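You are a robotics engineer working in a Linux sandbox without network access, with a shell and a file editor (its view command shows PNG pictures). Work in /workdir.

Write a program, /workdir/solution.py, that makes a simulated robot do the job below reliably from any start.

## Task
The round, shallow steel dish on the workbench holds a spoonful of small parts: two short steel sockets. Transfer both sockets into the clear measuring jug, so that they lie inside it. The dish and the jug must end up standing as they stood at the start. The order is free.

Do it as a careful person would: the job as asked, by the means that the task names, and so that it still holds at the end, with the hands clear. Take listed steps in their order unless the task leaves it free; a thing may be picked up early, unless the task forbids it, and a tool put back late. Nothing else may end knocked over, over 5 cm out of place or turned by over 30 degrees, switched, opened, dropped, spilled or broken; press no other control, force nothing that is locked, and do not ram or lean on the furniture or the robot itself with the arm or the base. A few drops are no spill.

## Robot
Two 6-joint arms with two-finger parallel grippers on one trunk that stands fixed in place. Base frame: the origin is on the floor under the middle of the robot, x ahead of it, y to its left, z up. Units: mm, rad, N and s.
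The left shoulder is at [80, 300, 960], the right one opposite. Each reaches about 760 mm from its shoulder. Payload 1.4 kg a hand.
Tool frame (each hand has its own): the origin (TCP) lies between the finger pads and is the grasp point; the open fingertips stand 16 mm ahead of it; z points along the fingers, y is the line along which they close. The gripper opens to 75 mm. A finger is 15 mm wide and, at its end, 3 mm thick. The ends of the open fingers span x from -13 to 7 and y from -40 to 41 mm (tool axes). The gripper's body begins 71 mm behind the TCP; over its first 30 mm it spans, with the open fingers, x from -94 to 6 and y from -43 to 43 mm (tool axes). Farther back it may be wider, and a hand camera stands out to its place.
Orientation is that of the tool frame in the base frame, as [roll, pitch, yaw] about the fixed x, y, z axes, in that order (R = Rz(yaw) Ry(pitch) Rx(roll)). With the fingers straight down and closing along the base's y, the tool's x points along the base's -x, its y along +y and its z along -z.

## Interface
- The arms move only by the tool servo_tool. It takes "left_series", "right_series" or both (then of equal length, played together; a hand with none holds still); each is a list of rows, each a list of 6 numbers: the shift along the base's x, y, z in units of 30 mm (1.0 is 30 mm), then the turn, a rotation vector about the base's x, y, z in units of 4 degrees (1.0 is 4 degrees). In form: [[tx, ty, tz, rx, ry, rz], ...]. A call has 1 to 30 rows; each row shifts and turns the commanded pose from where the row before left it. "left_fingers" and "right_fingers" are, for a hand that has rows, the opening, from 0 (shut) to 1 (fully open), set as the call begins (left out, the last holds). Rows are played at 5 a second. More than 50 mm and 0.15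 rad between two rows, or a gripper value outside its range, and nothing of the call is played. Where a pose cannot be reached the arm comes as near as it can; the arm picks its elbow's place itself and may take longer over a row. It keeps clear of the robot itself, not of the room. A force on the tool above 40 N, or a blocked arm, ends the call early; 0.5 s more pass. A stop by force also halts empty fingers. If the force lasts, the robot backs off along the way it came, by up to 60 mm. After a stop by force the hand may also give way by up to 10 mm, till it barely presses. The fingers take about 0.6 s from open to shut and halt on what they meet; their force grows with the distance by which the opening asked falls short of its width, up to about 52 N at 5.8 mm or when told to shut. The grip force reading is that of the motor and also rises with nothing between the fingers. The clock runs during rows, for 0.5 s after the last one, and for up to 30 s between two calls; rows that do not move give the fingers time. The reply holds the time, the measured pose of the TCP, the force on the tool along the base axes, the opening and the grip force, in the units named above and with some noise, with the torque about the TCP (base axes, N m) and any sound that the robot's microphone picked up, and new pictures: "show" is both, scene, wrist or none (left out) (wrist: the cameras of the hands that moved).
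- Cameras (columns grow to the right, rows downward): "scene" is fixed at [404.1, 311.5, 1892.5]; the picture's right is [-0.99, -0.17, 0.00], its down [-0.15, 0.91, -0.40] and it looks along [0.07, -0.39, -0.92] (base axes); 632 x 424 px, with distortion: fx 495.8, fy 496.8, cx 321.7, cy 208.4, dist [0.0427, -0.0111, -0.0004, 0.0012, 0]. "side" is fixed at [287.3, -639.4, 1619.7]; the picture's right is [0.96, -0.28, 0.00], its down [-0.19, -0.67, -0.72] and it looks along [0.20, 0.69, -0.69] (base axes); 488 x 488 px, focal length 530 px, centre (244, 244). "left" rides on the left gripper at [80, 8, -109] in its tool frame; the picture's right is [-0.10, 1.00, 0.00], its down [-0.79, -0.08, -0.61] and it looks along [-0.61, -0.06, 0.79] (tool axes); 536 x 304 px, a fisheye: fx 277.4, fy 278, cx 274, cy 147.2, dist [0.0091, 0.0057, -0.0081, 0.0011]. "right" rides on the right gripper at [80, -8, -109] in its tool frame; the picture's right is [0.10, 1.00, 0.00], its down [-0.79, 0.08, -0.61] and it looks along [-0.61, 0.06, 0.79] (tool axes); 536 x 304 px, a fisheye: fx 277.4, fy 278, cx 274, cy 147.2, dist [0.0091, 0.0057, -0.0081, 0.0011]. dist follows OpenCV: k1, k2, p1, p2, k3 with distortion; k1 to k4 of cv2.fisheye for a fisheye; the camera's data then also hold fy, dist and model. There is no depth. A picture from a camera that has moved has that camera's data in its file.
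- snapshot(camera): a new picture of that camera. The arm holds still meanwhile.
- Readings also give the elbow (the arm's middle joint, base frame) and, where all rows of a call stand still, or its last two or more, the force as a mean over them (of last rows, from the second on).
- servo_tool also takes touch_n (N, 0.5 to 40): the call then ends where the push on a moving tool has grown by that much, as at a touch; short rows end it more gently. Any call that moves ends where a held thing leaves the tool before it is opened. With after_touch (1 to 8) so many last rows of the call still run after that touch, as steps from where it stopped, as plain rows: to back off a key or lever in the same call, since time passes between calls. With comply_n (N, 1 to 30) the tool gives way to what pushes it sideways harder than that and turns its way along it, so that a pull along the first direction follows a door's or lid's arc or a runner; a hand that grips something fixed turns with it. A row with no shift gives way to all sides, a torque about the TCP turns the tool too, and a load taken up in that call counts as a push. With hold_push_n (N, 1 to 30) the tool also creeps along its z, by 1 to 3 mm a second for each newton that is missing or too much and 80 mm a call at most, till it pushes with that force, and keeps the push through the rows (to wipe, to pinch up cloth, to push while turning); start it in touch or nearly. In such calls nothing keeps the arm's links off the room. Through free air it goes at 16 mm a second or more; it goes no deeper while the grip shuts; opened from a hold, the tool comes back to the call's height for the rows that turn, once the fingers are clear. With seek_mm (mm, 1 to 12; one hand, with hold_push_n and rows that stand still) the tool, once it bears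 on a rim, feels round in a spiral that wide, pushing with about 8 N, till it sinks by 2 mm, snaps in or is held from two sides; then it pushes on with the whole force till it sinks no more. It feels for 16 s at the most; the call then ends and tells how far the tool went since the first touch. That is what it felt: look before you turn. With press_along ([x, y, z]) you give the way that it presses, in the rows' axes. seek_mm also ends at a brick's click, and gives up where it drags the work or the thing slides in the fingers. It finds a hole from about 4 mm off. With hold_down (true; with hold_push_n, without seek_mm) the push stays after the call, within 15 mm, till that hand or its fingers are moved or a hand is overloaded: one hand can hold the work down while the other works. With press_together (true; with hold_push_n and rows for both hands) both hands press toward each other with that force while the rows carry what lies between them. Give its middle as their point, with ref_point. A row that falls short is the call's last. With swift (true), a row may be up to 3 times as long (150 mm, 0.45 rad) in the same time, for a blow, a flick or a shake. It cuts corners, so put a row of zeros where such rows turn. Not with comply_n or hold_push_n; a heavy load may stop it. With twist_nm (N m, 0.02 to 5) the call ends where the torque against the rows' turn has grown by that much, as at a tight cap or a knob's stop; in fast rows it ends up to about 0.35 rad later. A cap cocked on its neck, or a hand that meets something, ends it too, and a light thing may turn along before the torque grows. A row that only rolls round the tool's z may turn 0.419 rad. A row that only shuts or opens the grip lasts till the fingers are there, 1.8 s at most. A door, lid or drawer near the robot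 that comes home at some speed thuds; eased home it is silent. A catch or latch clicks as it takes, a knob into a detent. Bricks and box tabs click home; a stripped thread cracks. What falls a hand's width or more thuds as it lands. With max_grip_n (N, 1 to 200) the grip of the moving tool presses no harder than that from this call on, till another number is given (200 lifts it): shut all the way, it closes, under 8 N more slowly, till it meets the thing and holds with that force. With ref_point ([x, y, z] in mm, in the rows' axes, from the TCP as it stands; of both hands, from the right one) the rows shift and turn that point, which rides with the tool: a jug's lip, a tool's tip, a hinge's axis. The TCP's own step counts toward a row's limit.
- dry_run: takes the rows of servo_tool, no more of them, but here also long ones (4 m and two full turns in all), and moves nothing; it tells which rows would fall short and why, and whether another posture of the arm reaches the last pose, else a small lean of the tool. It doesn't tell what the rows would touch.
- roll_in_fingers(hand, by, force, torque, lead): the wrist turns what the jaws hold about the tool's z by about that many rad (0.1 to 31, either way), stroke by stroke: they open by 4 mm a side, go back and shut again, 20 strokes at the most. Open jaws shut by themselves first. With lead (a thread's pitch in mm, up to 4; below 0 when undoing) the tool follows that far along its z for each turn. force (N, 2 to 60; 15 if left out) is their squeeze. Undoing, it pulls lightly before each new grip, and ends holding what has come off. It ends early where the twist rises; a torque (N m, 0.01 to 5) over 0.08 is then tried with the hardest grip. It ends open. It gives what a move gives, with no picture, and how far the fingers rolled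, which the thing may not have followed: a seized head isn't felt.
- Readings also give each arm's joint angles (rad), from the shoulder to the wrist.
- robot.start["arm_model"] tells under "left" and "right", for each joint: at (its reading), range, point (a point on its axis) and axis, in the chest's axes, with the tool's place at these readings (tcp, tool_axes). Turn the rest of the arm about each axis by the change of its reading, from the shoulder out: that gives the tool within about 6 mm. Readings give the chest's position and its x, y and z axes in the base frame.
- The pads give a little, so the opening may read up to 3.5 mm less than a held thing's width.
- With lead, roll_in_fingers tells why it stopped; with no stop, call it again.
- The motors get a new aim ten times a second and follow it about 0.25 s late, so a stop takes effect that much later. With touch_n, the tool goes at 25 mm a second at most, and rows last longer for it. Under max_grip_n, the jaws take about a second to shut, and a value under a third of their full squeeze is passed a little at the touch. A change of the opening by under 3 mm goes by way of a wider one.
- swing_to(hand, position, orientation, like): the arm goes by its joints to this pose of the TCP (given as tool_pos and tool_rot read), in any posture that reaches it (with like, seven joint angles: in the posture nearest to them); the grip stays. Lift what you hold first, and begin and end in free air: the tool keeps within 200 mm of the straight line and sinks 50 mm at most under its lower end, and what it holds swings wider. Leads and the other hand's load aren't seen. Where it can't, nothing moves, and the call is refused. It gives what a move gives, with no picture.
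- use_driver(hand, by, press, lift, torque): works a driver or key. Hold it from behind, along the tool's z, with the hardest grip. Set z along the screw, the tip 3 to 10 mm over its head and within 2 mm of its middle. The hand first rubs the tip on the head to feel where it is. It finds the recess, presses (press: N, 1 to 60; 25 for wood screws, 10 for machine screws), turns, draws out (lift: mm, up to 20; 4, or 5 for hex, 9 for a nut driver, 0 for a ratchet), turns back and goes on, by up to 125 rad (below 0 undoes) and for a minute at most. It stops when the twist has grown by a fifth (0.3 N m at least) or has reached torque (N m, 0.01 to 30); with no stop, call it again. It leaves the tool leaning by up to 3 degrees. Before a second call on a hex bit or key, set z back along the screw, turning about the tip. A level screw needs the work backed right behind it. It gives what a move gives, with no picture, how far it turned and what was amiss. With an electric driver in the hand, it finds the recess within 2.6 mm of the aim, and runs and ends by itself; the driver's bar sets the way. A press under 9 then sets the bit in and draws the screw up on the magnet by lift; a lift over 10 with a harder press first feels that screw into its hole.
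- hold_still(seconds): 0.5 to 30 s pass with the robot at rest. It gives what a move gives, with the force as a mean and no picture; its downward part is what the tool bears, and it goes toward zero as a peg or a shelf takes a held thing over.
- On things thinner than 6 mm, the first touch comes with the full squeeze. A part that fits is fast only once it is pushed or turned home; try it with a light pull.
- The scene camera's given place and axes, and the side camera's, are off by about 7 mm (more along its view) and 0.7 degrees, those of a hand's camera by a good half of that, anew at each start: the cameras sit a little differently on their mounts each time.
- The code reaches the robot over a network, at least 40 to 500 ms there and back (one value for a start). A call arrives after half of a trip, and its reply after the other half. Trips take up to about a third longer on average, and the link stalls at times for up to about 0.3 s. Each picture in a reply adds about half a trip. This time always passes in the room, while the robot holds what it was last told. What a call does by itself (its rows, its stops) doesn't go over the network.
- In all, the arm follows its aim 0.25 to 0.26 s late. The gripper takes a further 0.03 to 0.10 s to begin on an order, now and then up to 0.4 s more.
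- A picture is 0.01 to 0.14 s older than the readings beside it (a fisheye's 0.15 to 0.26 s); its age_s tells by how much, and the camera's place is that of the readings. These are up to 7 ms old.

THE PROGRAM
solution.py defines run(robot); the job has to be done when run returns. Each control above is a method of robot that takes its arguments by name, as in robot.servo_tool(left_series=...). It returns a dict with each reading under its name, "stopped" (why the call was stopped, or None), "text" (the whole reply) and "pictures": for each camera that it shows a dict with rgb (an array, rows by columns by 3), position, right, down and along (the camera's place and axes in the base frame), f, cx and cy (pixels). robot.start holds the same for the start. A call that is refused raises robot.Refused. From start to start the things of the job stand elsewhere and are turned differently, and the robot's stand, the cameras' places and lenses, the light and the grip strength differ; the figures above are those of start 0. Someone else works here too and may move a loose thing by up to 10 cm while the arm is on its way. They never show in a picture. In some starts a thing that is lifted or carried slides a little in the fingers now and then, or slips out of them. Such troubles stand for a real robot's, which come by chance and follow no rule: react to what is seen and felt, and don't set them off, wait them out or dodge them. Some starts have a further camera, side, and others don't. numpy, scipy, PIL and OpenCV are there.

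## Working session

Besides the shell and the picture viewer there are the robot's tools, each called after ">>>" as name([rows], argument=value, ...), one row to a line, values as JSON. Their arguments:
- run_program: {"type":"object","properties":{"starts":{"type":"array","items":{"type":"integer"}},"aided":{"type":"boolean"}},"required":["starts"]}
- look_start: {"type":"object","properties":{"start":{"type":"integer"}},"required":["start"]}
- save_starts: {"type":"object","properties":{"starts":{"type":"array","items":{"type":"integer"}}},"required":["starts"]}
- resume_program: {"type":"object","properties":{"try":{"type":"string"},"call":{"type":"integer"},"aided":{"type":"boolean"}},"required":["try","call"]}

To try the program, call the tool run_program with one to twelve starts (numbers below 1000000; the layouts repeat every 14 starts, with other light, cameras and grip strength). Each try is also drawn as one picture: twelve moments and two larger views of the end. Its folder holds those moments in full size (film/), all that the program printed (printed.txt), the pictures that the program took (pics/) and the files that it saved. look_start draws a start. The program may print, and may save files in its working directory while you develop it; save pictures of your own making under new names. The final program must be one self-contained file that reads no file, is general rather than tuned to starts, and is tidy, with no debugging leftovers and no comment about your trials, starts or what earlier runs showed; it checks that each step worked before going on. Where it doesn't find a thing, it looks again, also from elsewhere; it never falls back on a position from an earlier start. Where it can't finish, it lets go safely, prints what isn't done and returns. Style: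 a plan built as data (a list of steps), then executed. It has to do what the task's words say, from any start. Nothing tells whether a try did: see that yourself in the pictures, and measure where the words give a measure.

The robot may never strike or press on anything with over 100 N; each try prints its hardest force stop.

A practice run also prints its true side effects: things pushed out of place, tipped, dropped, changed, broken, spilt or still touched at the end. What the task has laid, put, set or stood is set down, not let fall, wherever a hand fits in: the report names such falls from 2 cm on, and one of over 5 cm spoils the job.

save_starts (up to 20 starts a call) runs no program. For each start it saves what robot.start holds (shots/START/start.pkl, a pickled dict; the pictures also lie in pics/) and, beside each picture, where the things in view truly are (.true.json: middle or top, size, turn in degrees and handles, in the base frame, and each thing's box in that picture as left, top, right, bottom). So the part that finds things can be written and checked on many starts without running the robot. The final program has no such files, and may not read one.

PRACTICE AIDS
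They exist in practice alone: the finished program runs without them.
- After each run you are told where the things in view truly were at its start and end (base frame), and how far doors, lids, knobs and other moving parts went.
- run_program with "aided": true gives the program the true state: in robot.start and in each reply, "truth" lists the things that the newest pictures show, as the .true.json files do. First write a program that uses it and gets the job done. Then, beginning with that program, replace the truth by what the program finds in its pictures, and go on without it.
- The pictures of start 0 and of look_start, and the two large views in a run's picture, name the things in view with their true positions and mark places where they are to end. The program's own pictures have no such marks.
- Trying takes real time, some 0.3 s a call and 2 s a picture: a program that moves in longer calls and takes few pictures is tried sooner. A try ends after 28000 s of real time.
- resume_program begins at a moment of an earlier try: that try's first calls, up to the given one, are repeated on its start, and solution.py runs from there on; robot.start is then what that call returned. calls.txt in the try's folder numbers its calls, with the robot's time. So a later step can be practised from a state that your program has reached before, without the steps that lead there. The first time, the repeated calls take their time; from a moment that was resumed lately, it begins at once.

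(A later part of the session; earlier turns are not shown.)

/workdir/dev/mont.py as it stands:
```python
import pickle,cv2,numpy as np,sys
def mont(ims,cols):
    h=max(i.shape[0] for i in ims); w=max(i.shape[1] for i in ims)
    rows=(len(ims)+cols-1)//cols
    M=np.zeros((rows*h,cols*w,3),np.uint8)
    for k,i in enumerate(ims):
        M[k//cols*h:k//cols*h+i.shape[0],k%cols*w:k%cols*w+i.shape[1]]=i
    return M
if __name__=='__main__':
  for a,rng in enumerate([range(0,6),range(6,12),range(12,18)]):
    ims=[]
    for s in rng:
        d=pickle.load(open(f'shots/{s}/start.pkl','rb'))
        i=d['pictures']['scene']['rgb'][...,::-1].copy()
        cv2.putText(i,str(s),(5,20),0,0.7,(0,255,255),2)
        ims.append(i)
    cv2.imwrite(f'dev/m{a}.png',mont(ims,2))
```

View /workdir/dev/m0.png

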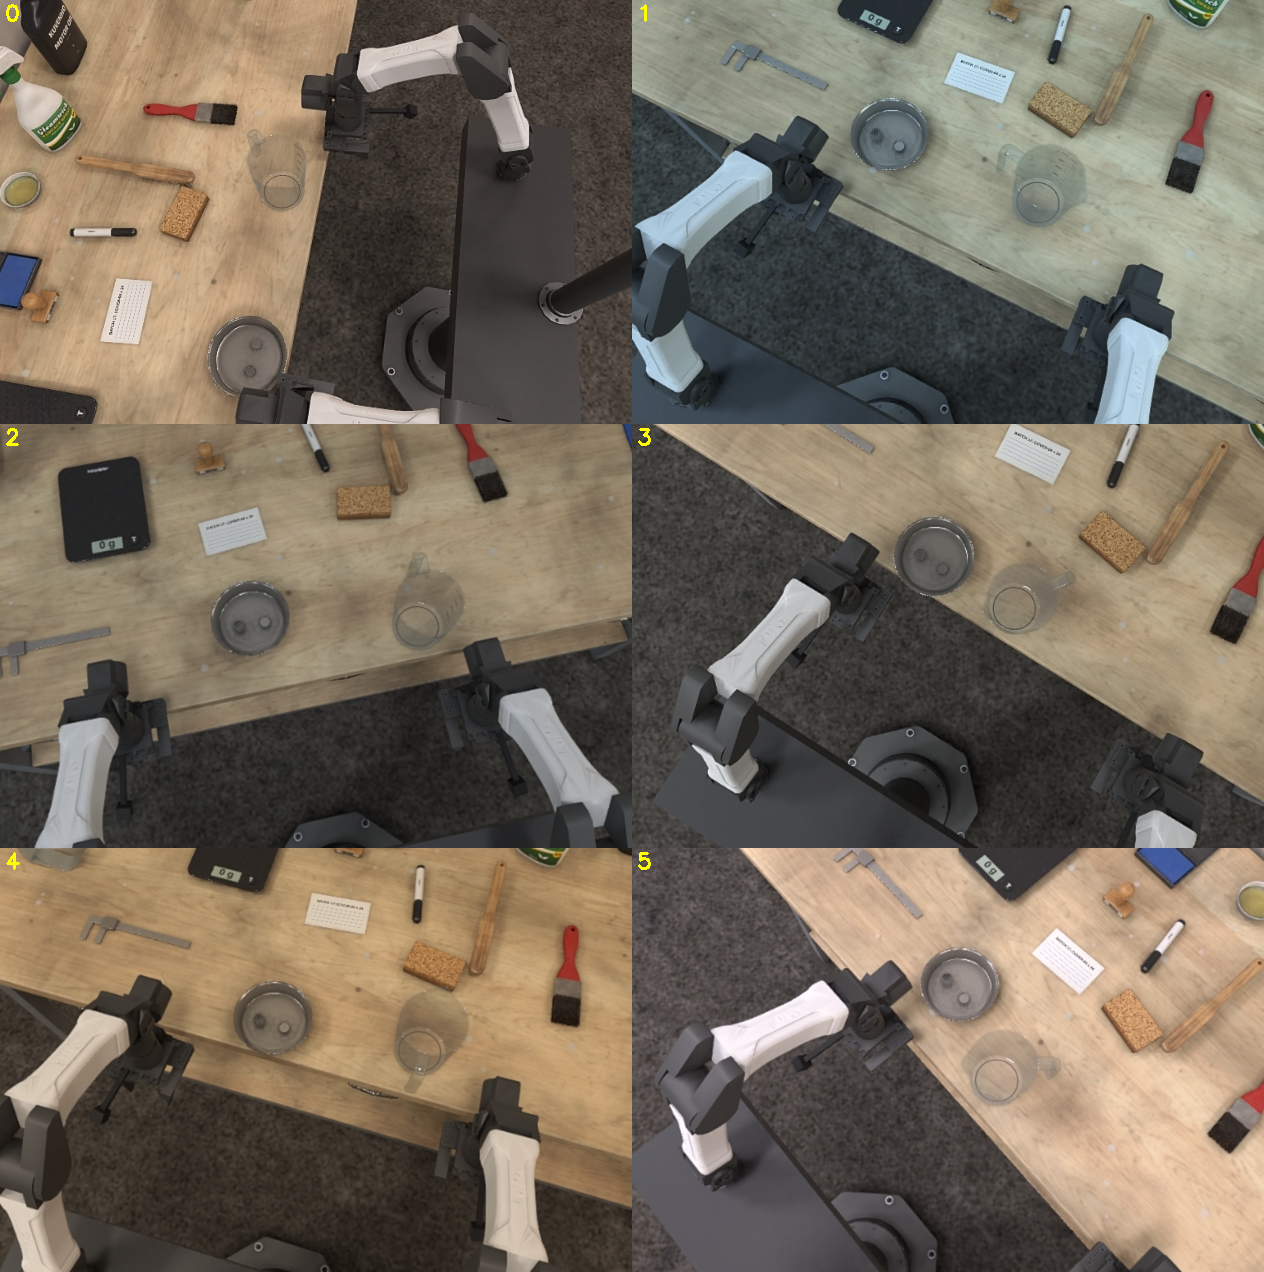

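View /workdir/dev/m1.png

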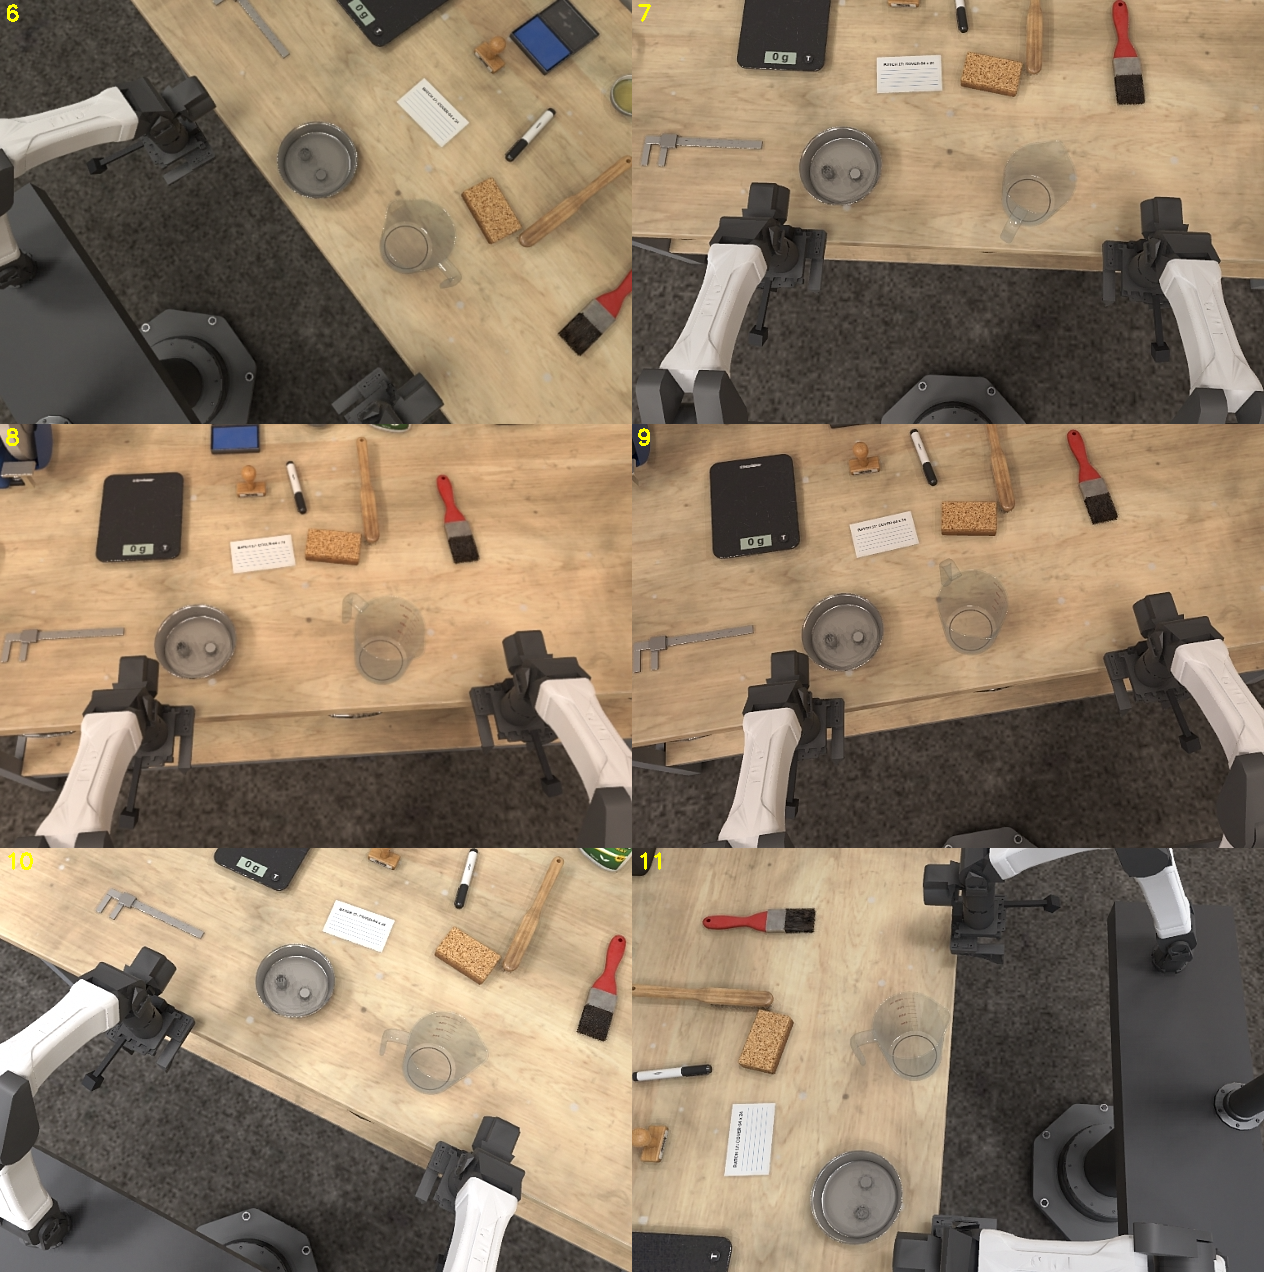

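View /workdir/dev/m2.png

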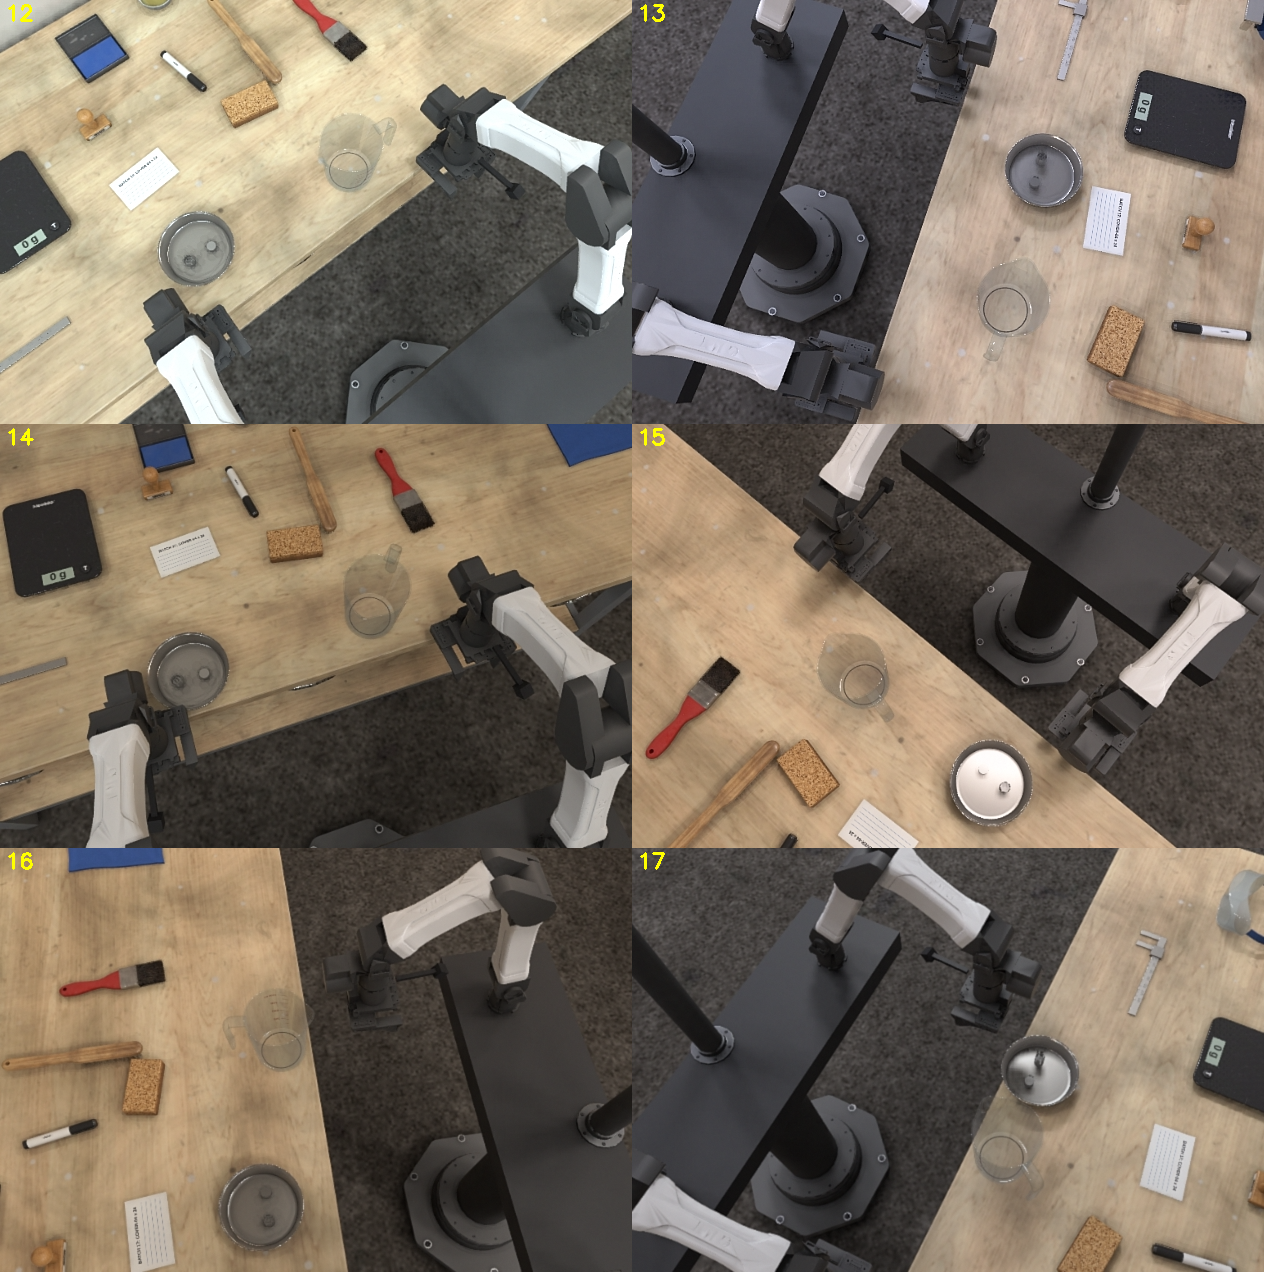

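```bash
cd /workdir; cat > dev/crop.py <<'E'
import pickle,cv2,numpy as np,json,sys
sys.path.insert(0,'dev')
from mont import mont
ims=[]
for cam in ['side','scene']:
  for s in [1,3,6,9]:
    d=pickle.load(open(f'shots/{s}/start.pkl','rb'))
    i=d['pictures'][cam]['rgb'][...,::-1].copy()
    for t in json.load(open(f'shots/{s}/pics/000_{cam}.true.json'))['things']:
        if t['name'] in('measuring jug','steel parts dish') and 'box' in t:
            l,tp,r,b=t['box']; cx,cy=(l+r)//2,(tp+b)//2
            c=cv2.getRectSubPix(i,(120,120),(cx,cy))
            ims.append(cv2.resize(c,None,fx=3,fy=3,interpolation=cv2.INTER_CUBIC))
cv2.imwrite('dev/c.png',mont(ims,4))
E
python3 dev/crop.py
```

```text
(no output)
```

View /workdir/dev/c.png

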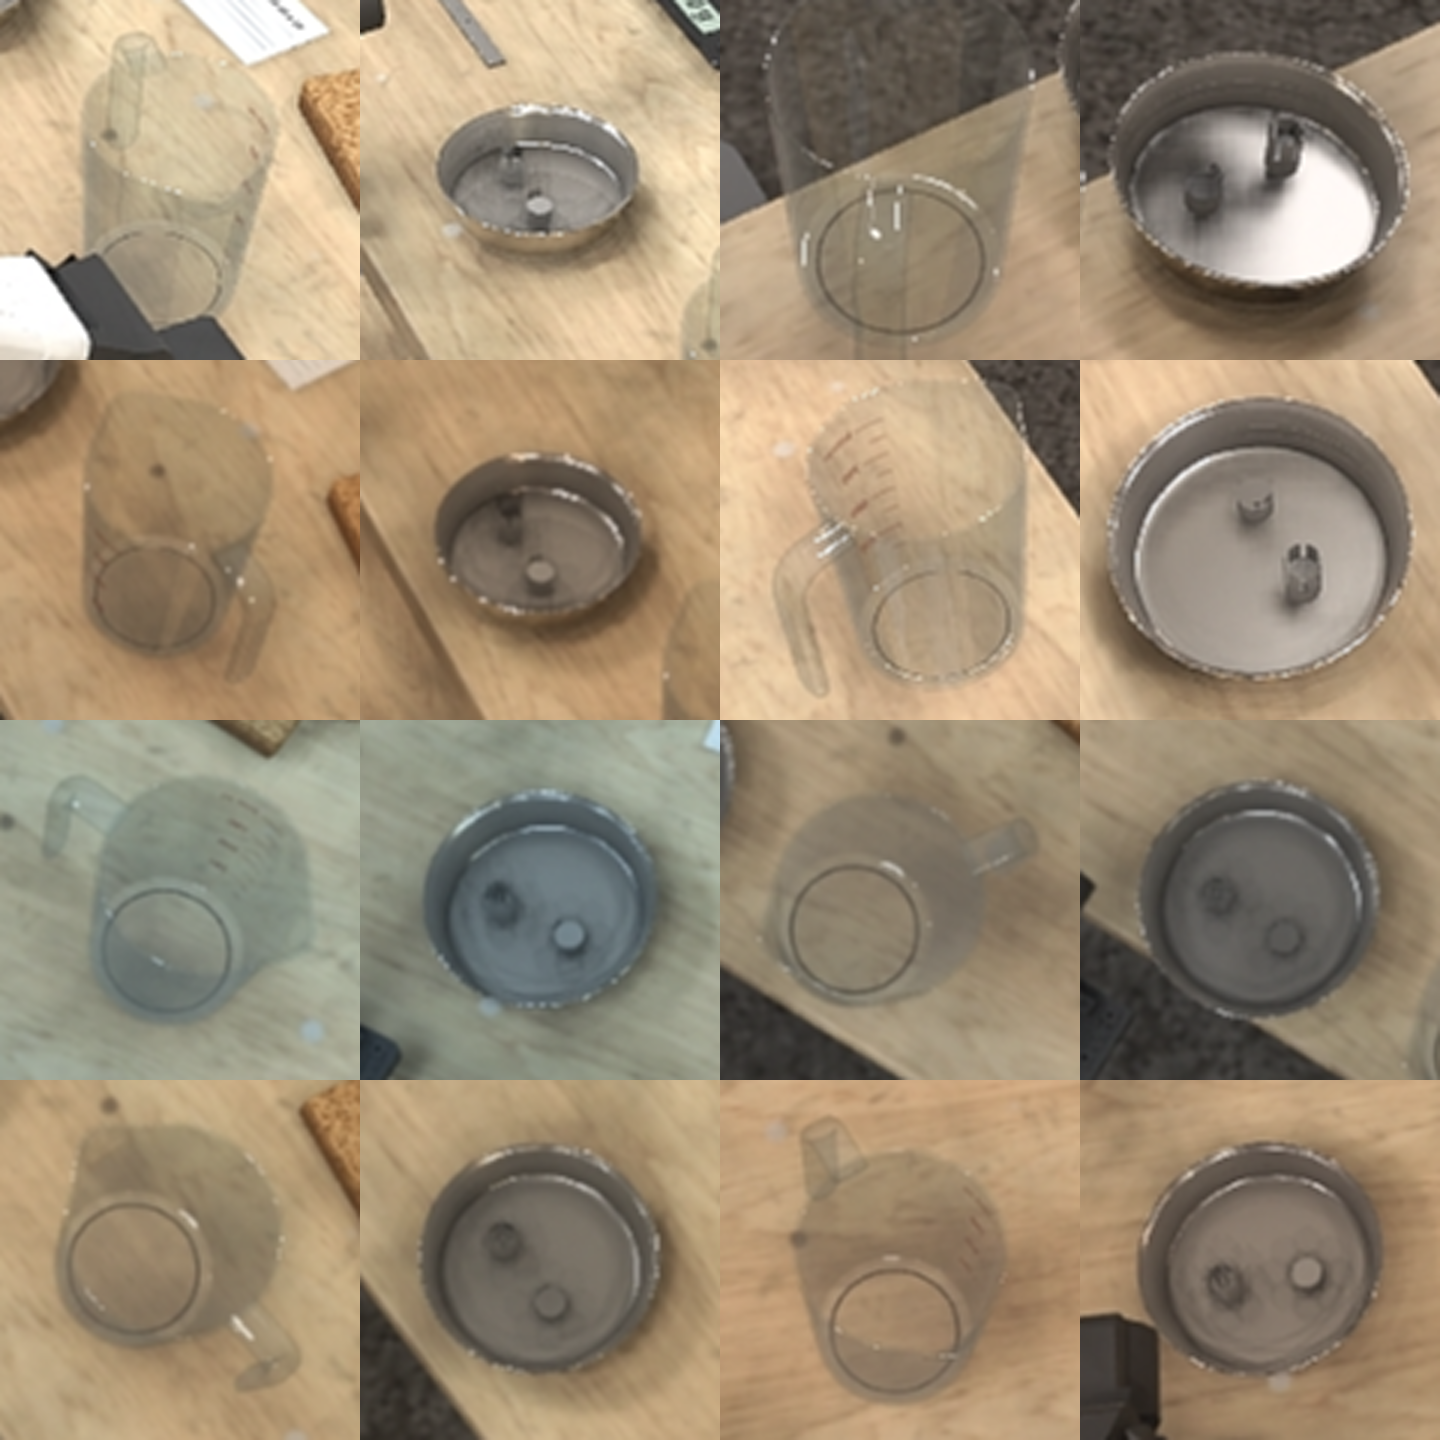

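```bash
cd /workdir; cat > dev/kin.py <<'E'
import numpy as np, pickle
from scipy.spatial.transform import Rotation as Rot
def rotv(v): return Rot.from_rotvec(v).as_matrix()
def logr(R): return Rot.from_matrix(R).as_rotvec()
def orient(head,tilt,roll=0.):
    c,s,ct,st=np.cos(head),np.sin(head),np.cos(tilt),np.sin(tilt)
    R=np.array([[-ct*c,-s,st*c],[-ct*s,c,st*s],[-st,0,-ct]])
    return R@rotv([0,0,roll])
class Arm:
    def __init__(s,start,hand):
        m=start['arm_model'][hand]; idx=[0,1,3,4,5,6]
        o=np.array(start['chest position'])
        s.at=np.array(m['at'])[idx]; s.rng=np.array(m['range'])[idx]
        s.pt=np.array(m['point'])[idx]+o; s.ax=np.array(m['axis'])[idx]; s.ax/=np.linalg.norm(s.ax,axis=1)[:,None]
        s.tcp=np.array(m['tcp'])+o; U,_,V=np.linalg.svd(np.array(m['tool_axes']).T); s.R=U@V
    def fk(s,q,jac=False):
        R=np.eye(3); t=np.zeros(3); P=[];A=[]
        for i in range(6):
            P.append(R@s.pt[i]+t); A.append(R@s.ax[i])
            Ri=rotv(s.ax[i]*(q[i]-s.at[i])); t=R@(s.pt[i]-Ri@s.pt[i])+t; R=R@Ri
        p=R@s.tcp+t; Rt=R@s.R
        if jac:
            P=np.array(P);A=np.array(A)
            return p,Rt,np.vstack([np.cross(A,p-P).T,200*A.T]),P
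        return p,Rt
    def ik(s,p,R,q=None,margin=0.):
        q=s.at.copy() if q is None else q.copy()
        for it in range(60):
            pc,Rc,J,_=s.fk(q,True)
            e=np.r_[p-pc,200*logr(R@Rc.T)]
            if np.linalg.norm(e)<.05: break
            dq=J.T@np.linalg.solve(J@J.T+np.eye(6)*25,e)
            dq*=min(1,.4/np.abs(dq).max())
            q=np.clip(q+dq,s.rng[:,0]+margin,s.rng[:,1]-margin)
        return q,np.linalg.norm(e)
if __name__=='__main__':
    st=pickle.load(open('shots/0/start.pkl','rb'))
    a=Arm(st,'left')
    np.set_printoptions(precision=2,suppress=True)
    for z in [910,960,1000,1050]:
        for th in [0,15,25,30,35,40,45,50,60,70,80,90]:
            best=None
            for x in range(400,860,5):
                q,e=a.ik(np.array([x,300,z]),orient(0,np.radians(th)),None if best is None else best[1])
                if e<1: best=(x,q)
            print(z,th,'r from J1',best[0]-60,best[1])
E
python3 dev/kin.py
```

```text
910 0 r from J1 445 [0.   0.99 0.63 1.52 1.57 0.  ]
910 15 r from J1 515 [0.   1.08 0.45 1.35 1.57 0.  ]
910 25 r from J1 560 [0.   1.1  0.44 1.16 1.57 0.  ]
910 30 r from J1 585 [0.   1.17 0.33 1.12 1.57 0.  ]
910 35 r from J1 605 [0.   1.12 0.46 0.95 1.57 0.  ]
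910 40 r from J1 630 [0.   1.21 0.33 0.91 1.57 0.  ]
910 45 r from J1 650 [0.   1.18 0.42 0.75 1.57 0.  ]
910 50 r from J1 670 [0.   1.2  0.45 0.62 1.57 0.  ]
910 60 r from J1 710 [0.   1.31 0.34 0.45 1.57 0.  ]
910 70 r from J1 740 [0.   1.35 0.39 0.17 1.57 0.  ]
910 80 r from J1 760 [ 0.    1.38  0.48 -0.12  1.57  0.  ]
910 90 r from J1 775 [ 0.    1.51  0.38 -0.32  1.57  0.  ]
960 0 r from J1 405 [0.   0.76 0.86 1.53 1.57 0.  ]
960 15 r from J1 490 [0.   0.95 0.49 1.44 1.57 0.  ]
960 25 r from J1 540 [0.   1.06 0.31 1.33 1.57 0.  ]
960 30 r from J1 565 [0.   1.11 0.24 1.27 1.57 0.  ]
960 35 r from J1 585 [0.   1.03 0.43 1.07 1.57 0.  ]
960 40 r from J1 610 [0.   1.09 0.36 1.   1.57 0.  ]
960 45 r from J1 635 [0.   1.17 0.24 0.94 1.57 0.  ]
960 50 r from J1 655 [0.   1.13 0.38 0.76 1.57 0.  ]
960 60 r from J1 695 [0.   1.17 0.42 0.5  1.57 0.  ]
960 70 r from J1 730 [0.   1.25 0.4  0.27 1.57 0.  ]
960 80 r from J1 755 [ 0.    1.3   0.45 -0.01  1.57  0.  ]
960 90 r from J1 775 [ 0.    1.49  0.24 -0.16  1.57  0.  ]
1000 0 r from J1 355 [0.   0.53 1.08 1.54 1.57 0.  ]
1000 15 r from J1 465 [0.   0.85 0.52 1.52 1.57 0.  ]
1000 25 r from J1 515 [0.   0.92 0.42 1.37 1.57 0.  ]
1000 30 r from J1 540 [0.   0.94 0.39 1.28 1.57 0.  ]
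1000 35 r from J1 565 [0.   0.97 0.37 1.19 1.57 0.  ]
1000 40 r from J1 590 [0.   1.01 0.35 1.09 1.57 0.  ]
1000 45 r from J1 615 [0.   1.07 0.27 1.01 1.57 0.  ]
1000 50 r from J1 640 [0.   1.11 0.24 0.91 1.57 0.  ]
1000 60 r from J1 680 [0.   1.08 0.43 0.58 1.57 0.  ]
1000 70 r from J1 720 [0.   1.22 0.29 0.41 1.57 0.  ]
1000 80 r from J1 750 [0.   1.33 0.24 0.18 1.57 0.  ]
1000 90 r from J1 770 [ 0.    1.41  0.24 -0.08  1.57  0.  ]Traceback (most recent call last):
  File "/workdir/dev/kin.py", line 46, in <module>
    print(z,th,'r from J1',best[0]-60,best[1])
                           ~~~~^^^
TypeError: 'NoneType' object is not subscriptable
```

```bash
cd /workdir; cat > dev/base.py <<'E'
import numpy as np, pickle, cv2
from scipy.spatial.transform import Rotation as Rot
np.set_printoptions(precision=1,suppress=True,linewidth=160)
def rotv(v): return Rot.from_rotvec(v).as_matrix()
def logr(R): return Rot.from_matrix(R).as_rotvec()
def orient(head,tilt,roll=0.):
    c,s,ct,st=np.cos(head),np.sin(head),np.cos(tilt),np.sin(tilt)
    R=np.array([[-ct*c,-s,st*c],[-ct*s,c,st*s],[-st,0,-ct]])
    return R@rotv([0,0,roll])
LOG=[]
class Hand:
    def __init__(s,robot,name):
        s.robot=robot; s.name=name; s.last=robot.start; s.p,s.R=s.pose()
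        s.sh=np.array([60,300 if name=='left' else -300.])
    def pose(s):
        return np.array(s.last[s.name+'_tool_pos']),Rot.from_euler('xyz',s.last[s.name+'_tool_rot']).as_matrix()
    def head(s,p): return np.arctan2(p[1]-s.sh[1],p[0]-s.sh[0])
    def move(s,p=None,R=None,step=25,still=1,fingers=None,tag='',**kw):
        p=s.p if p is None else np.array(p,float); R=s.R if R is None else R
        d=p-s.p; w=logr(R@s.R.T)
        n=int(max(1,np.ceil(np.linalg.norm(d)/step),np.ceil(np.linalg.norm(w)/.1)))
        n=min(n,30-still)
        rows=[list(np.r_[d/n/30,np.degrees(w)/n/4])]*n+[[0]*6]*still
        a={s.name+'_series':rows}
        if fingers is not None: a[s.name+'_fingers']=fingers
        r=s.robot.servo_tool(**a,**kw); s.last=r; s.p,s.R=p,R
        pm,Rm=s.pose()
        print(tag,s.name,'t',r['clock'],'cmd',p,'err',pm-p,'rot',np.degrees(logr(Rm@R.T)),'F',r[s.name+'_ft_force'],'gap',r[s.name+'_finger_gap'],r[s.name+'_finger_force'],'stop',r['stopped'])
        if r['stopped']: print(r['text'])
        LOG.append((tag,s.name,p,R,r))
        return r
def things(r,name): return [t for t in r.get('truth',[]) if t['name']==name]
E
cat dev/base.py > solution.py; cat >> solution.py <<'E'
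def run(robot):
  try:
    L=Hand(robot,'left'); Rr=Hand(robot,'right')
    st=robot.start; print(st['truth'])
    dish=np.array(things(st,'steel parts dish')[0]['centre']); socks=[np.array(t['centre']) for t in things(st,'socket')]
    j=things(st,'measuring jug')[0]; a=np.radians(j['yaw']); jug=np.array(j['centre'])-15*np.array([np.cos(a),np.sin(a),0])
    L.move(L.p+[0,0,120],tag='up')
    h=L.head(dish); u=np.array([np.cos(h),np.sin(h),0])
    for back,z,th in [(120,1040,10),(90,1020,20),(60,1000,30),(30,980,35),(0,960,40)]:
        p=dish-u*back; p[2]=z
        L.move(p,orient(h,np.radians(th)),show='both',tag='look')
    s=min(socks,key=lambda s:s[1])
    L.move([s[0],s[1],950],fingers=.6,show='wrist',tag='above')
    e=L.pose()[0]-L.p
    L.move(np.array([s[0],s[1],925])-e,step=10,show='both',tag='at')
    L.move(fingers=0,still=5,show='both',tag='shut')
    L.move(L.p+[0,0,60],step=15,show='both',tag='lift')
    p=L.p-u*30; p[2]=1080
    L.move(p,orient(h,np.radians(60)),show='wrist',tag='high')
    h=L.head(jug); u=np.array([np.cos(h),np.sin(h),0])
    p=jug-u*100;p[2]=1090
    L.move(p,orient(h,np.radians(62)),show='both',tag='prejug')
    p=jug-u*10;p[2]=1070
    L.move(p,orient(h,np.radians(68)),show='both',tag='jug')
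    r=L.move(fingers=.6,still=5,show='both',tag='open'); print(r['text'])
    p=jug-u*100;p[2]=1090
    r=L.move(p,orient(h,np.radians(50)),show='both',tag='back')
  finally:
    pickle.dump((robot.start,LOG),open('log.pkl','wb'))
E
```

```text
(no output)
```

>>> run_program(starts=[3], aided=true)

```text
start 3: the program ran to its end; ended at 31 s after 15 calls; force stops 0; side effects: dish was pushed out of place; jug was pushed out of place; picture: runs/002_start3/film.png
truly, at the start (base frame, mm): socket middle [586.0, 195.0, 908.0], turned -180.0 degrees; measuring jug middle [610.0, 33.0, 952.0], turned -34.0 degrees; socket middle [586.0, 245.0, 908.0], turned -180.0 degrees; steel parts dish middle [596.0, 220.0, 901.0], turned 180.0 degrees; vernier caliper middle [695.0, 550.0, 882.0], turned -90.0 degrees; caliper slide middle [705.0, 616.0, 884.0], slid to 20.0 (shut 0.0, open 150.0)
truly, at the end (base frame, mm): socket middle [613.0, 183.0, 905.0], turned -146.0 degrees; measuring jug middle [567.0, -22.0, 952.0], turned 7.0 degrees; socket middle [595.0, 208.0, 904.0], turned 144.0 degrees; steel parts dish middle [576.0, 176.0, 901.0], turned 137.0 degrees; batch card middle [876.0, 170.0, 881.0], turned -85.0 degrees; sanding block middle [802.0, -50.0, 895.0], turned -100.0 degrees; middle workbench drawer middle [795.0, 0.0, 755.0], slid to 0.0 (shut 0.0, open 565.0); vernier caliper middle [695.0, 550.0, 882.0], turned -90.0 degrees
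truly, parts that move: caliper slide slides from 0 (shut) to 150 (open) mm: 20 at the start, 20 to 20 on the way, 20 at the end; middle workbench drawer slides from 0 (shut) to 565 (open) mm: 0 at the start, 0 to 0 on the way, 0 at the end; parts scale tare button slides from 0 (shut) to 2 (open) mm: -0 at the start, -0 to -0 on the way, -0 at the end
.0, -6.0] gap 2.2 60.5 stop None
high left t 22.1 cmd [ 609.3  145.1 1080. ] err [-55.2  47.8 -24.5] rot [-3.5  6.7  3.7] F [8.2, -1.9, 3.5] gap 0.0 46.2 stop None
prejug left t 23.2 cmd [ 507.5   84.7 1090. ] err [ 45.2 107.6 -36. ] rot [-1.8  9.5 20.5] F [-4.5, 1.4, -2.6] gap 0.0 46.3 stop stopped in row 1 (left hand): the held thing left the tool; the commanded pose is now the measured one
clock: 23.2
left_tool_pos: [552.7, 192.3, 1054.0]
left_tool_rot: [-3.019, 0.927, -3.128]
left_ft_force: [-4.5, 1.4, -2.6]
left_moment: [0.03, -0.06, -0.08]
left_finger_gap: 0.0
left_finger_force: 46.3
left_joint angles: [0.225, 0.253, 0.0, 1.492, 0.466, 1.641, 0.143]
left_elbow: [144.1, 282.7, 1214.6]
right_tool_pos: [397.1, -299.7, 884.6]
right_tool_rot: [-3.135, 0.002, -3.133]
right_ft_force: [-1.2, 0.1, 0.3]
right_moment: [-0.01, -0.01, 0.02]
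right_finger_gap: 74.8
right_finger_force: 0.0
right_joint angles: [0.005, 0.466, 0.0, 1.63, 1.045, 1.578, -0.003]
right_elbow: [197.0, -300.2, 1196.5]
left joints allow a turn about the tool's z of: [2.269, -1.92]
chest position: [-0.0, -0.1, 959.8]
chest axes: [[1.0, 0.0, -0.0001], [0.0, 1.0, 0.0], [0.0001, 0.0, 1.0]]
stopped in row 1 (left hand): the held thing left the tool; the commanded pose is now the measured one
jug left t 25.3 cmd [ 588.6   45.7 1070. ] err [ 42.8 110.6 -34.4] rot [-3.6 10.4 20. ] F [-5.8, 2.2, -1.7] gap 0.0 46.0 stop None
open left t 28.7 cmd [ 588.6   45.7 1070. ] err [ 42.8 111.6 -34. ] rot [-3.6 10.4 20. ] F [1.0, -0.1, 0.3] gap 45.4 0.2 stop None
clock: 28.7
left_tool_pos: [631.4, 157.3, 1036.0]
left_tool_rot: [-2.934, 1.019, -3.054]
left_ft_force: [1.0, -0.1, 0.3]
left_mean force: [-0.01, 0.08, -0.08]
left_moment: [-0.01, 0.04, -0.01]
left_finger_gap: 45.4
left_finger_force: 0.2
left_joint angles: [0.257, 0.529, 0.0, 1.248, 0.335, 1.658, 0.178]
left_elbow: [210.8, 262.8, 1189.8]
right_tool_pos: [397.1, -299.7, 884.6]
right_tool_rot: [-3.135, 0.002, -3.133]
right_ft_force: [-0.5, 0.0, 0.3]
right_mean force: [-0.02, 0.11, 0.08]
right_moment: [0.05, 0.0, 0.0]
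right_finger_gap: 74.8
right_finger_force: 0.1
right_joint angles: [0.005, 0.466, 0.0, 1.63, 1.045, 1.578, -0.003]
right_elbow: [197.0, -300.2, 1196.5]
left joints allow a turn about the tool's z of: [2.269, -1.92]
chest position: [-0.0, -0.1, 959.8]
chest axes: [[1.0, 0.0, 0.0], [0.0, 1.0, 0.0], [0.0, 0.0, 1.0]]
back left t 30.8 cmd [ 507.5   84.7 1090. ] err [ 46.1 105.4 -44.1] rot [ 2.3  8.1 21.4] F [4.7, -0.7, 0.9] gap 45.4 0.0 stop None
```

```bash
cd /workdir; ls runs/002_start3 runs/002_start3/pics; grep -E "^(up|look|above|at|shut|lift|high|stopped)" runs/002_start3/printed.txt; cat runs/002_start3/calls.txt | cut -c1-200
```

```text
runs/002_start3:
calls.txt
film
film.png
log.pkl
pics
printed.txt
solution.py

runs/002_start3/pics:
000_left.json
000_left.png
000_right.json
000_right.png
000_scene.json
000_scene.png
000_side.json
000_side.png
002_left.json
002_left.png
002_scene.json
002_scene.png
003_left.json
003_left.png
003_scene.json
003_scene.png
004_left.json
004_left.png
004_scene.json
004_scene.png
005_left.json
005_left.png
005_scene.json
005_scene.png
006_left.json
006_left.png
006_scene.json
006_scene.png
007_left.json
007_left.png
008_left.json
008_left.png
008_scene.json
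008_scene.png
009_left.json
009_left.png
009_scene.json
009_scene.png
010_left.json
010_left.png
010_scene.json
010_scene.png
011_left.json
011_left.png
012_left.json
012_left.png
012_scene.json
012_scene.png
013_left.json
013_left.png
013_scene.json
013_scene.png
014_left.json
014_left.png
014_scene.json
014_scene.png
015_left.json
015_left.png
015_scene.json
015_scene.png
up left t 2.0 cmd [ 398.   301.7 1005.7] err [-1.6  0.9 -1.2] rot [0.  0.1 0.1] F [-4.1, 1.2, -1.6] gap 74.8 0.0 stop None
look left t 3.3 cmd [ 477.3  237.7 1040. ] err [-56.4  46.9 -24.4] rot [0.9 6.2 5.9] F [5.5, -0.1, 2.3] gap 74.8 0.0 stop None
look left t 5.1 cmd [ 507.   233.3 1020. ] err [-56.5  46.3 -29.5] rot [0.1 7.3 5.8] F [0.2, 0.6, -1.4] gap 74.8 0.0 stop None
look left t 6.8 cmd [ 536.7  228.9 1000. ] err [-56.5  46.7 -29.4] rot [-0.7  7.5  5.7] F [5.0, -0.2, 2.3] gap 74.8 0.0 stop None
look left t 8.6 cmd [566.3 224.4 980. ] err [-56.3  47.2 -19. ] rot [-1.6  6.2  5.1] F [-0.8, 0.1, 0.9] gap 74.8 0.1 stop None
look left t 10.3 cmd [596. 220. 960.] err [-57.3  48.5 -20.2] rot [-1.9  6.4  5. ] F [-5.4, 0.3, -1.2] gap 74.8 0.1 stop None
above left t 12.1 cmd [586. 195. 950.] err [-53.   54.3 -23.2] rot [-1.4  6.3  6.2] F [4.0, 1.2, 2.7] gap 45.3 0.5 stop None
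at left t 14.8 cmd [639.  140.7 948.2] err [-61.  59. -22.] rot [-0.4  7.1  6.4] F [-8.0, 4.4, -0.8] gap 45.3 0.8 stop None
shut left t 17.7 cmd [639.  140.7 948.2] err [-38.7  49.5  -3. ] rot [-3.8  1.3  6.5] F [-2.0, 2.4, 3.1] gap 3.0 59.9 stop None
lift left t 19.9 cmd [ 639.   140.7 1008.2] err [-67.7  51.4 -43. ] rot [-0.7 10.3  5.5] F [-6.9, 3.0, -6.0] gap 2.2 60.5 stop None
high left t 22.1 cmd [ 609.3  145.1 1080. ] err [-55.2  47.8 -24.5] rot [-3.5  6.7  3.7] F [8.2, -1.9, 3.5] gap 0.0 46.2 stop None
stopped in row 1 (left hand): the held thing left the tool; the commanded pose is now the measured one
1 2.0 s servo_tool
2 3.3 s servo_tool
3 5.1 s servo_tool
4 6.8 s servo_tool
5 8.6 s servo_tool
6 10.3 s servo_tool
7 12.1 s servo_tool
8 14.8 s servo_tool
9 17.7 s servo_tool
10 19.9 s servo_tool
11 22.1 s servo_tool
12 23.2 s servo_tool
13 25.3 s servo_tool
14 28.7 s servo_tool
15 30.8 s servo_tool
```

View /workdir/runs/002_start3/film.png

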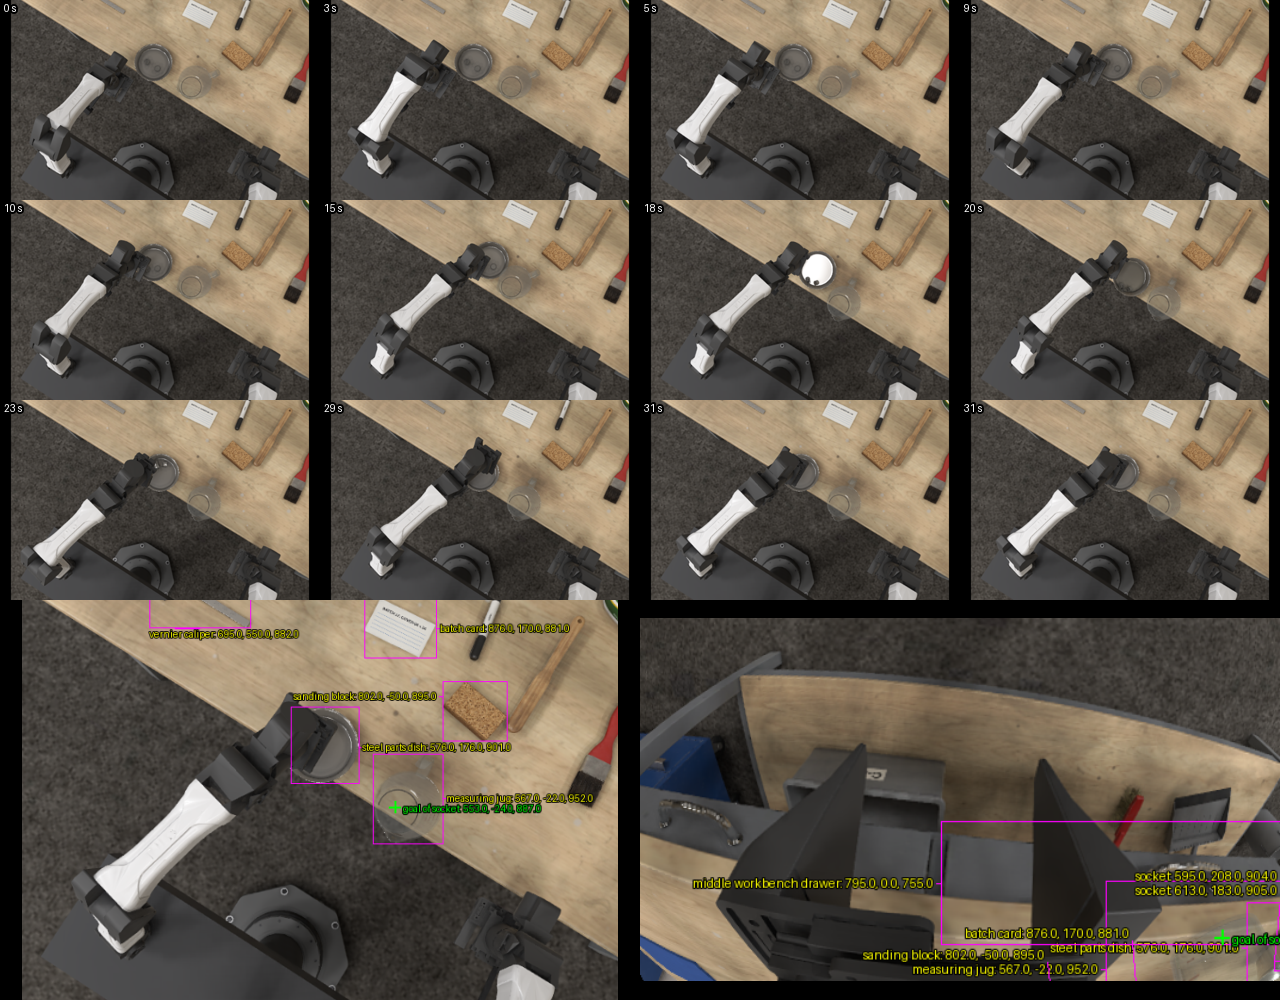

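```bash
cd /workdir; python3 -c "
import pickle
st,L=pickle.load(open('runs/002_start3/log.pkl','rb'))
for k in [1,2]:
    print(L[k][4]['text']); print([k for k in L[k][4]])
print(L[1][4]['truth'])
"
```

```text
clock: 3.3
left_tool_pos: [420.9, 284.6, 1015.6]
left_tool_rot: [3.137, 0.066, 3.096]
left_ft_force: [5.5, -0.1, 2.3]
left_moment: [0.0, 0.09, -0.09]
left_finger_gap: 74.8
left_finger_force: 0.0
left_joint angles: [0.045, 0.496, 0.0, 1.051, 1.529, 1.576, 0.0]
left_elbow: [205.6, 294.7, 1191.4]
left hand out of reach, approached as far as the arm can: row 2 (row 2: joint 4 at its end (1 is at the shoulder); short by 12.0 mm and 0.017 rad)
right_tool_pos: [397.1, -299.7, 884.6]
right_tool_rot: [-3.135, 0.002, -3.133]
right_ft_force: [0.0, 0.5, -0.6]
right_moment: [-0.01, -0.03, 0.03]
right_finger_gap: 74.8
right_finger_force: 0.0
right_joint angles: [0.005, 0.466, 0.0, 1.63, 1.045, 1.578, -0.003]
right_elbow: [197.0, -300.2, 1196.5]
left joints allow a turn about the tool's z of: [2.094, -2.094]
chest position: [-0.0, -0.1, 959.8]
chest axes: [[1.0, 0.0, 0.0], [0.0, 1.0, 0.0], [0.0, 0.0, 1.0]]
['stopped', 'text', 'clock', 'left_tool_pos', 'left_tool_rot', 'left_ft_force', 'left_moment', 'left_finger_gap', 'left_finger_force', 'left_joint angles', 'left_elbow', 'left hand out of reach, approached as far as the arm can', 'right_tool_pos', 'right_tool_rot', 'right_ft_force', 'right_moment', 'right_finger_gap', 'right_finger_force', 'right_joint angles', 'right_elbow', "left joints allow a turn about the tool's z of", 'chest position', 'chest axes', 'truth', 'pictures']
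clock: 5.1
left_tool_pos: [450.5, 279.6, 990.5]
left_tool_rot: [-3.131, 0.222, 3.098]
left_ft_force: [0.2, 0.6, -1.4]
left_moment: [0.04, 0.02, -0.01]
left_finger_gap: 74.8
left_finger_force: 0.0
left_joint angles: [0.047, 0.435, 0.0, 1.236, 1.248, 1.562, 0.003]
left_elbow: [191.8, 295.5, 1200.0]
right_tool_pos: [397.1, -299.7, 884.6]
right_tool_rot: [-3.135, 0.002, -3.133]
right_ft_force: [-0.6, -0.2, 0.8]
right_moment: [0.04, 0.02, -0.01]
right_finger_gap: 74.8
right_finger_force: 0.0
right_joint angles: [0.005, 0.466, 0.0, 1.63, 1.045, 1.578, -0.003]
right_elbow: [197.0, -300.2, 1196.5]
left joints allow a turn about the tool's z of: [2.094, -2.094]
chest position: [-0.0, -0.1, 959.8]
chest axes: [[1.0, 0.0, 0.0], [0.0, 1.0, 0.0], [0.0, 0.0, 1.0]]
['stopped', 'text', 'clock', 'left_tool_pos', 'left_tool_rot', 'left_ft_force', 'left_moment', 'left_finger_gap', 'left_finger_force', 'left_joint angles', 'left_elbow', 'right_tool_pos', 'right_tool_rot', 'right_ft_force', 'right_moment', 'right_finger_gap', 'right_finger_force', 'right_joint angles', 'right_elbow', "left joints allow a turn about the tool's z of", 'chest position', 'chest axes', 'truth', 'pictures']
[{'name': 'socket', 'centre': [586.0, 195.0, 908.0], 'size': [26.0, 23.0, 28.0], 'yaw': -180.0, 'tilt': 0, 'foot_top_z': [894.0, 922.0]}, {'name': 'measuring jug', 'centre': [610.0, 33.0, 952.0], 'size': [173.0, 120.0, 145.0], 'yaw': -34.0, 'tilt': 0, 'foot_top_z': [880.0, 1025.0], 'handles': [[677.0, -12.0, 960.0]]}, {'name': 'socket', 'centre': [586.0, 245.0, 908.0], 'size': [24.0, 21.0, 28.0], 'yaw': -180.0, 'tilt': 0, 'foot_top_z': [894.0, 922.0]}, {'name': 'steel parts dish', 'centre': [596.0, 220.0, 901.0], 'size': [150.0, 146.0, 42.0], 'yaw': 180.0, 'tilt': 0, 'foot_top_z': [880.0, 922.0]}, {'name': 'vernier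 caliper', 'centre': [695.0, 550.0, 882.0], 'size': [220.0, 58.0, 4.0], 'yaw': -90.0, 'tilt': 0, 'foot_top_z': [880.0, 884.0]}]
```

```bash
cd /workdir; cat > dev/show.py <<'E'
import sys,cv2,glob
sys.path.insert(0,'/workdir/dev')
from mont import mont
# usage: show.py out cols scale files...
out,cols,sc=sys.argv[1],int(sys.argv[2]),float(sys.argv[3])
ims=[]
for f in sys.argv[4:]:
    i=cv2.imread(f); i=cv2.resize(i,None,fx=sc,fy=sc,interpolation=cv2.INTER_CUBIC if sc>1 else cv2.INTER_AREA)
    cv2.putText(i,f.split('/')[-1][:-4],(4,14),0,0.45,(0,255,255),1); ims.append(i)
cv2.imwrite(out,mont(ims,cols))
E
python3 dev/show.py dev/c.png 2 1 runs/002_start3/pics/00[2-7]_left.png runs/002_start3/pics/01[14]_left.png
```

```text
(no output)
```

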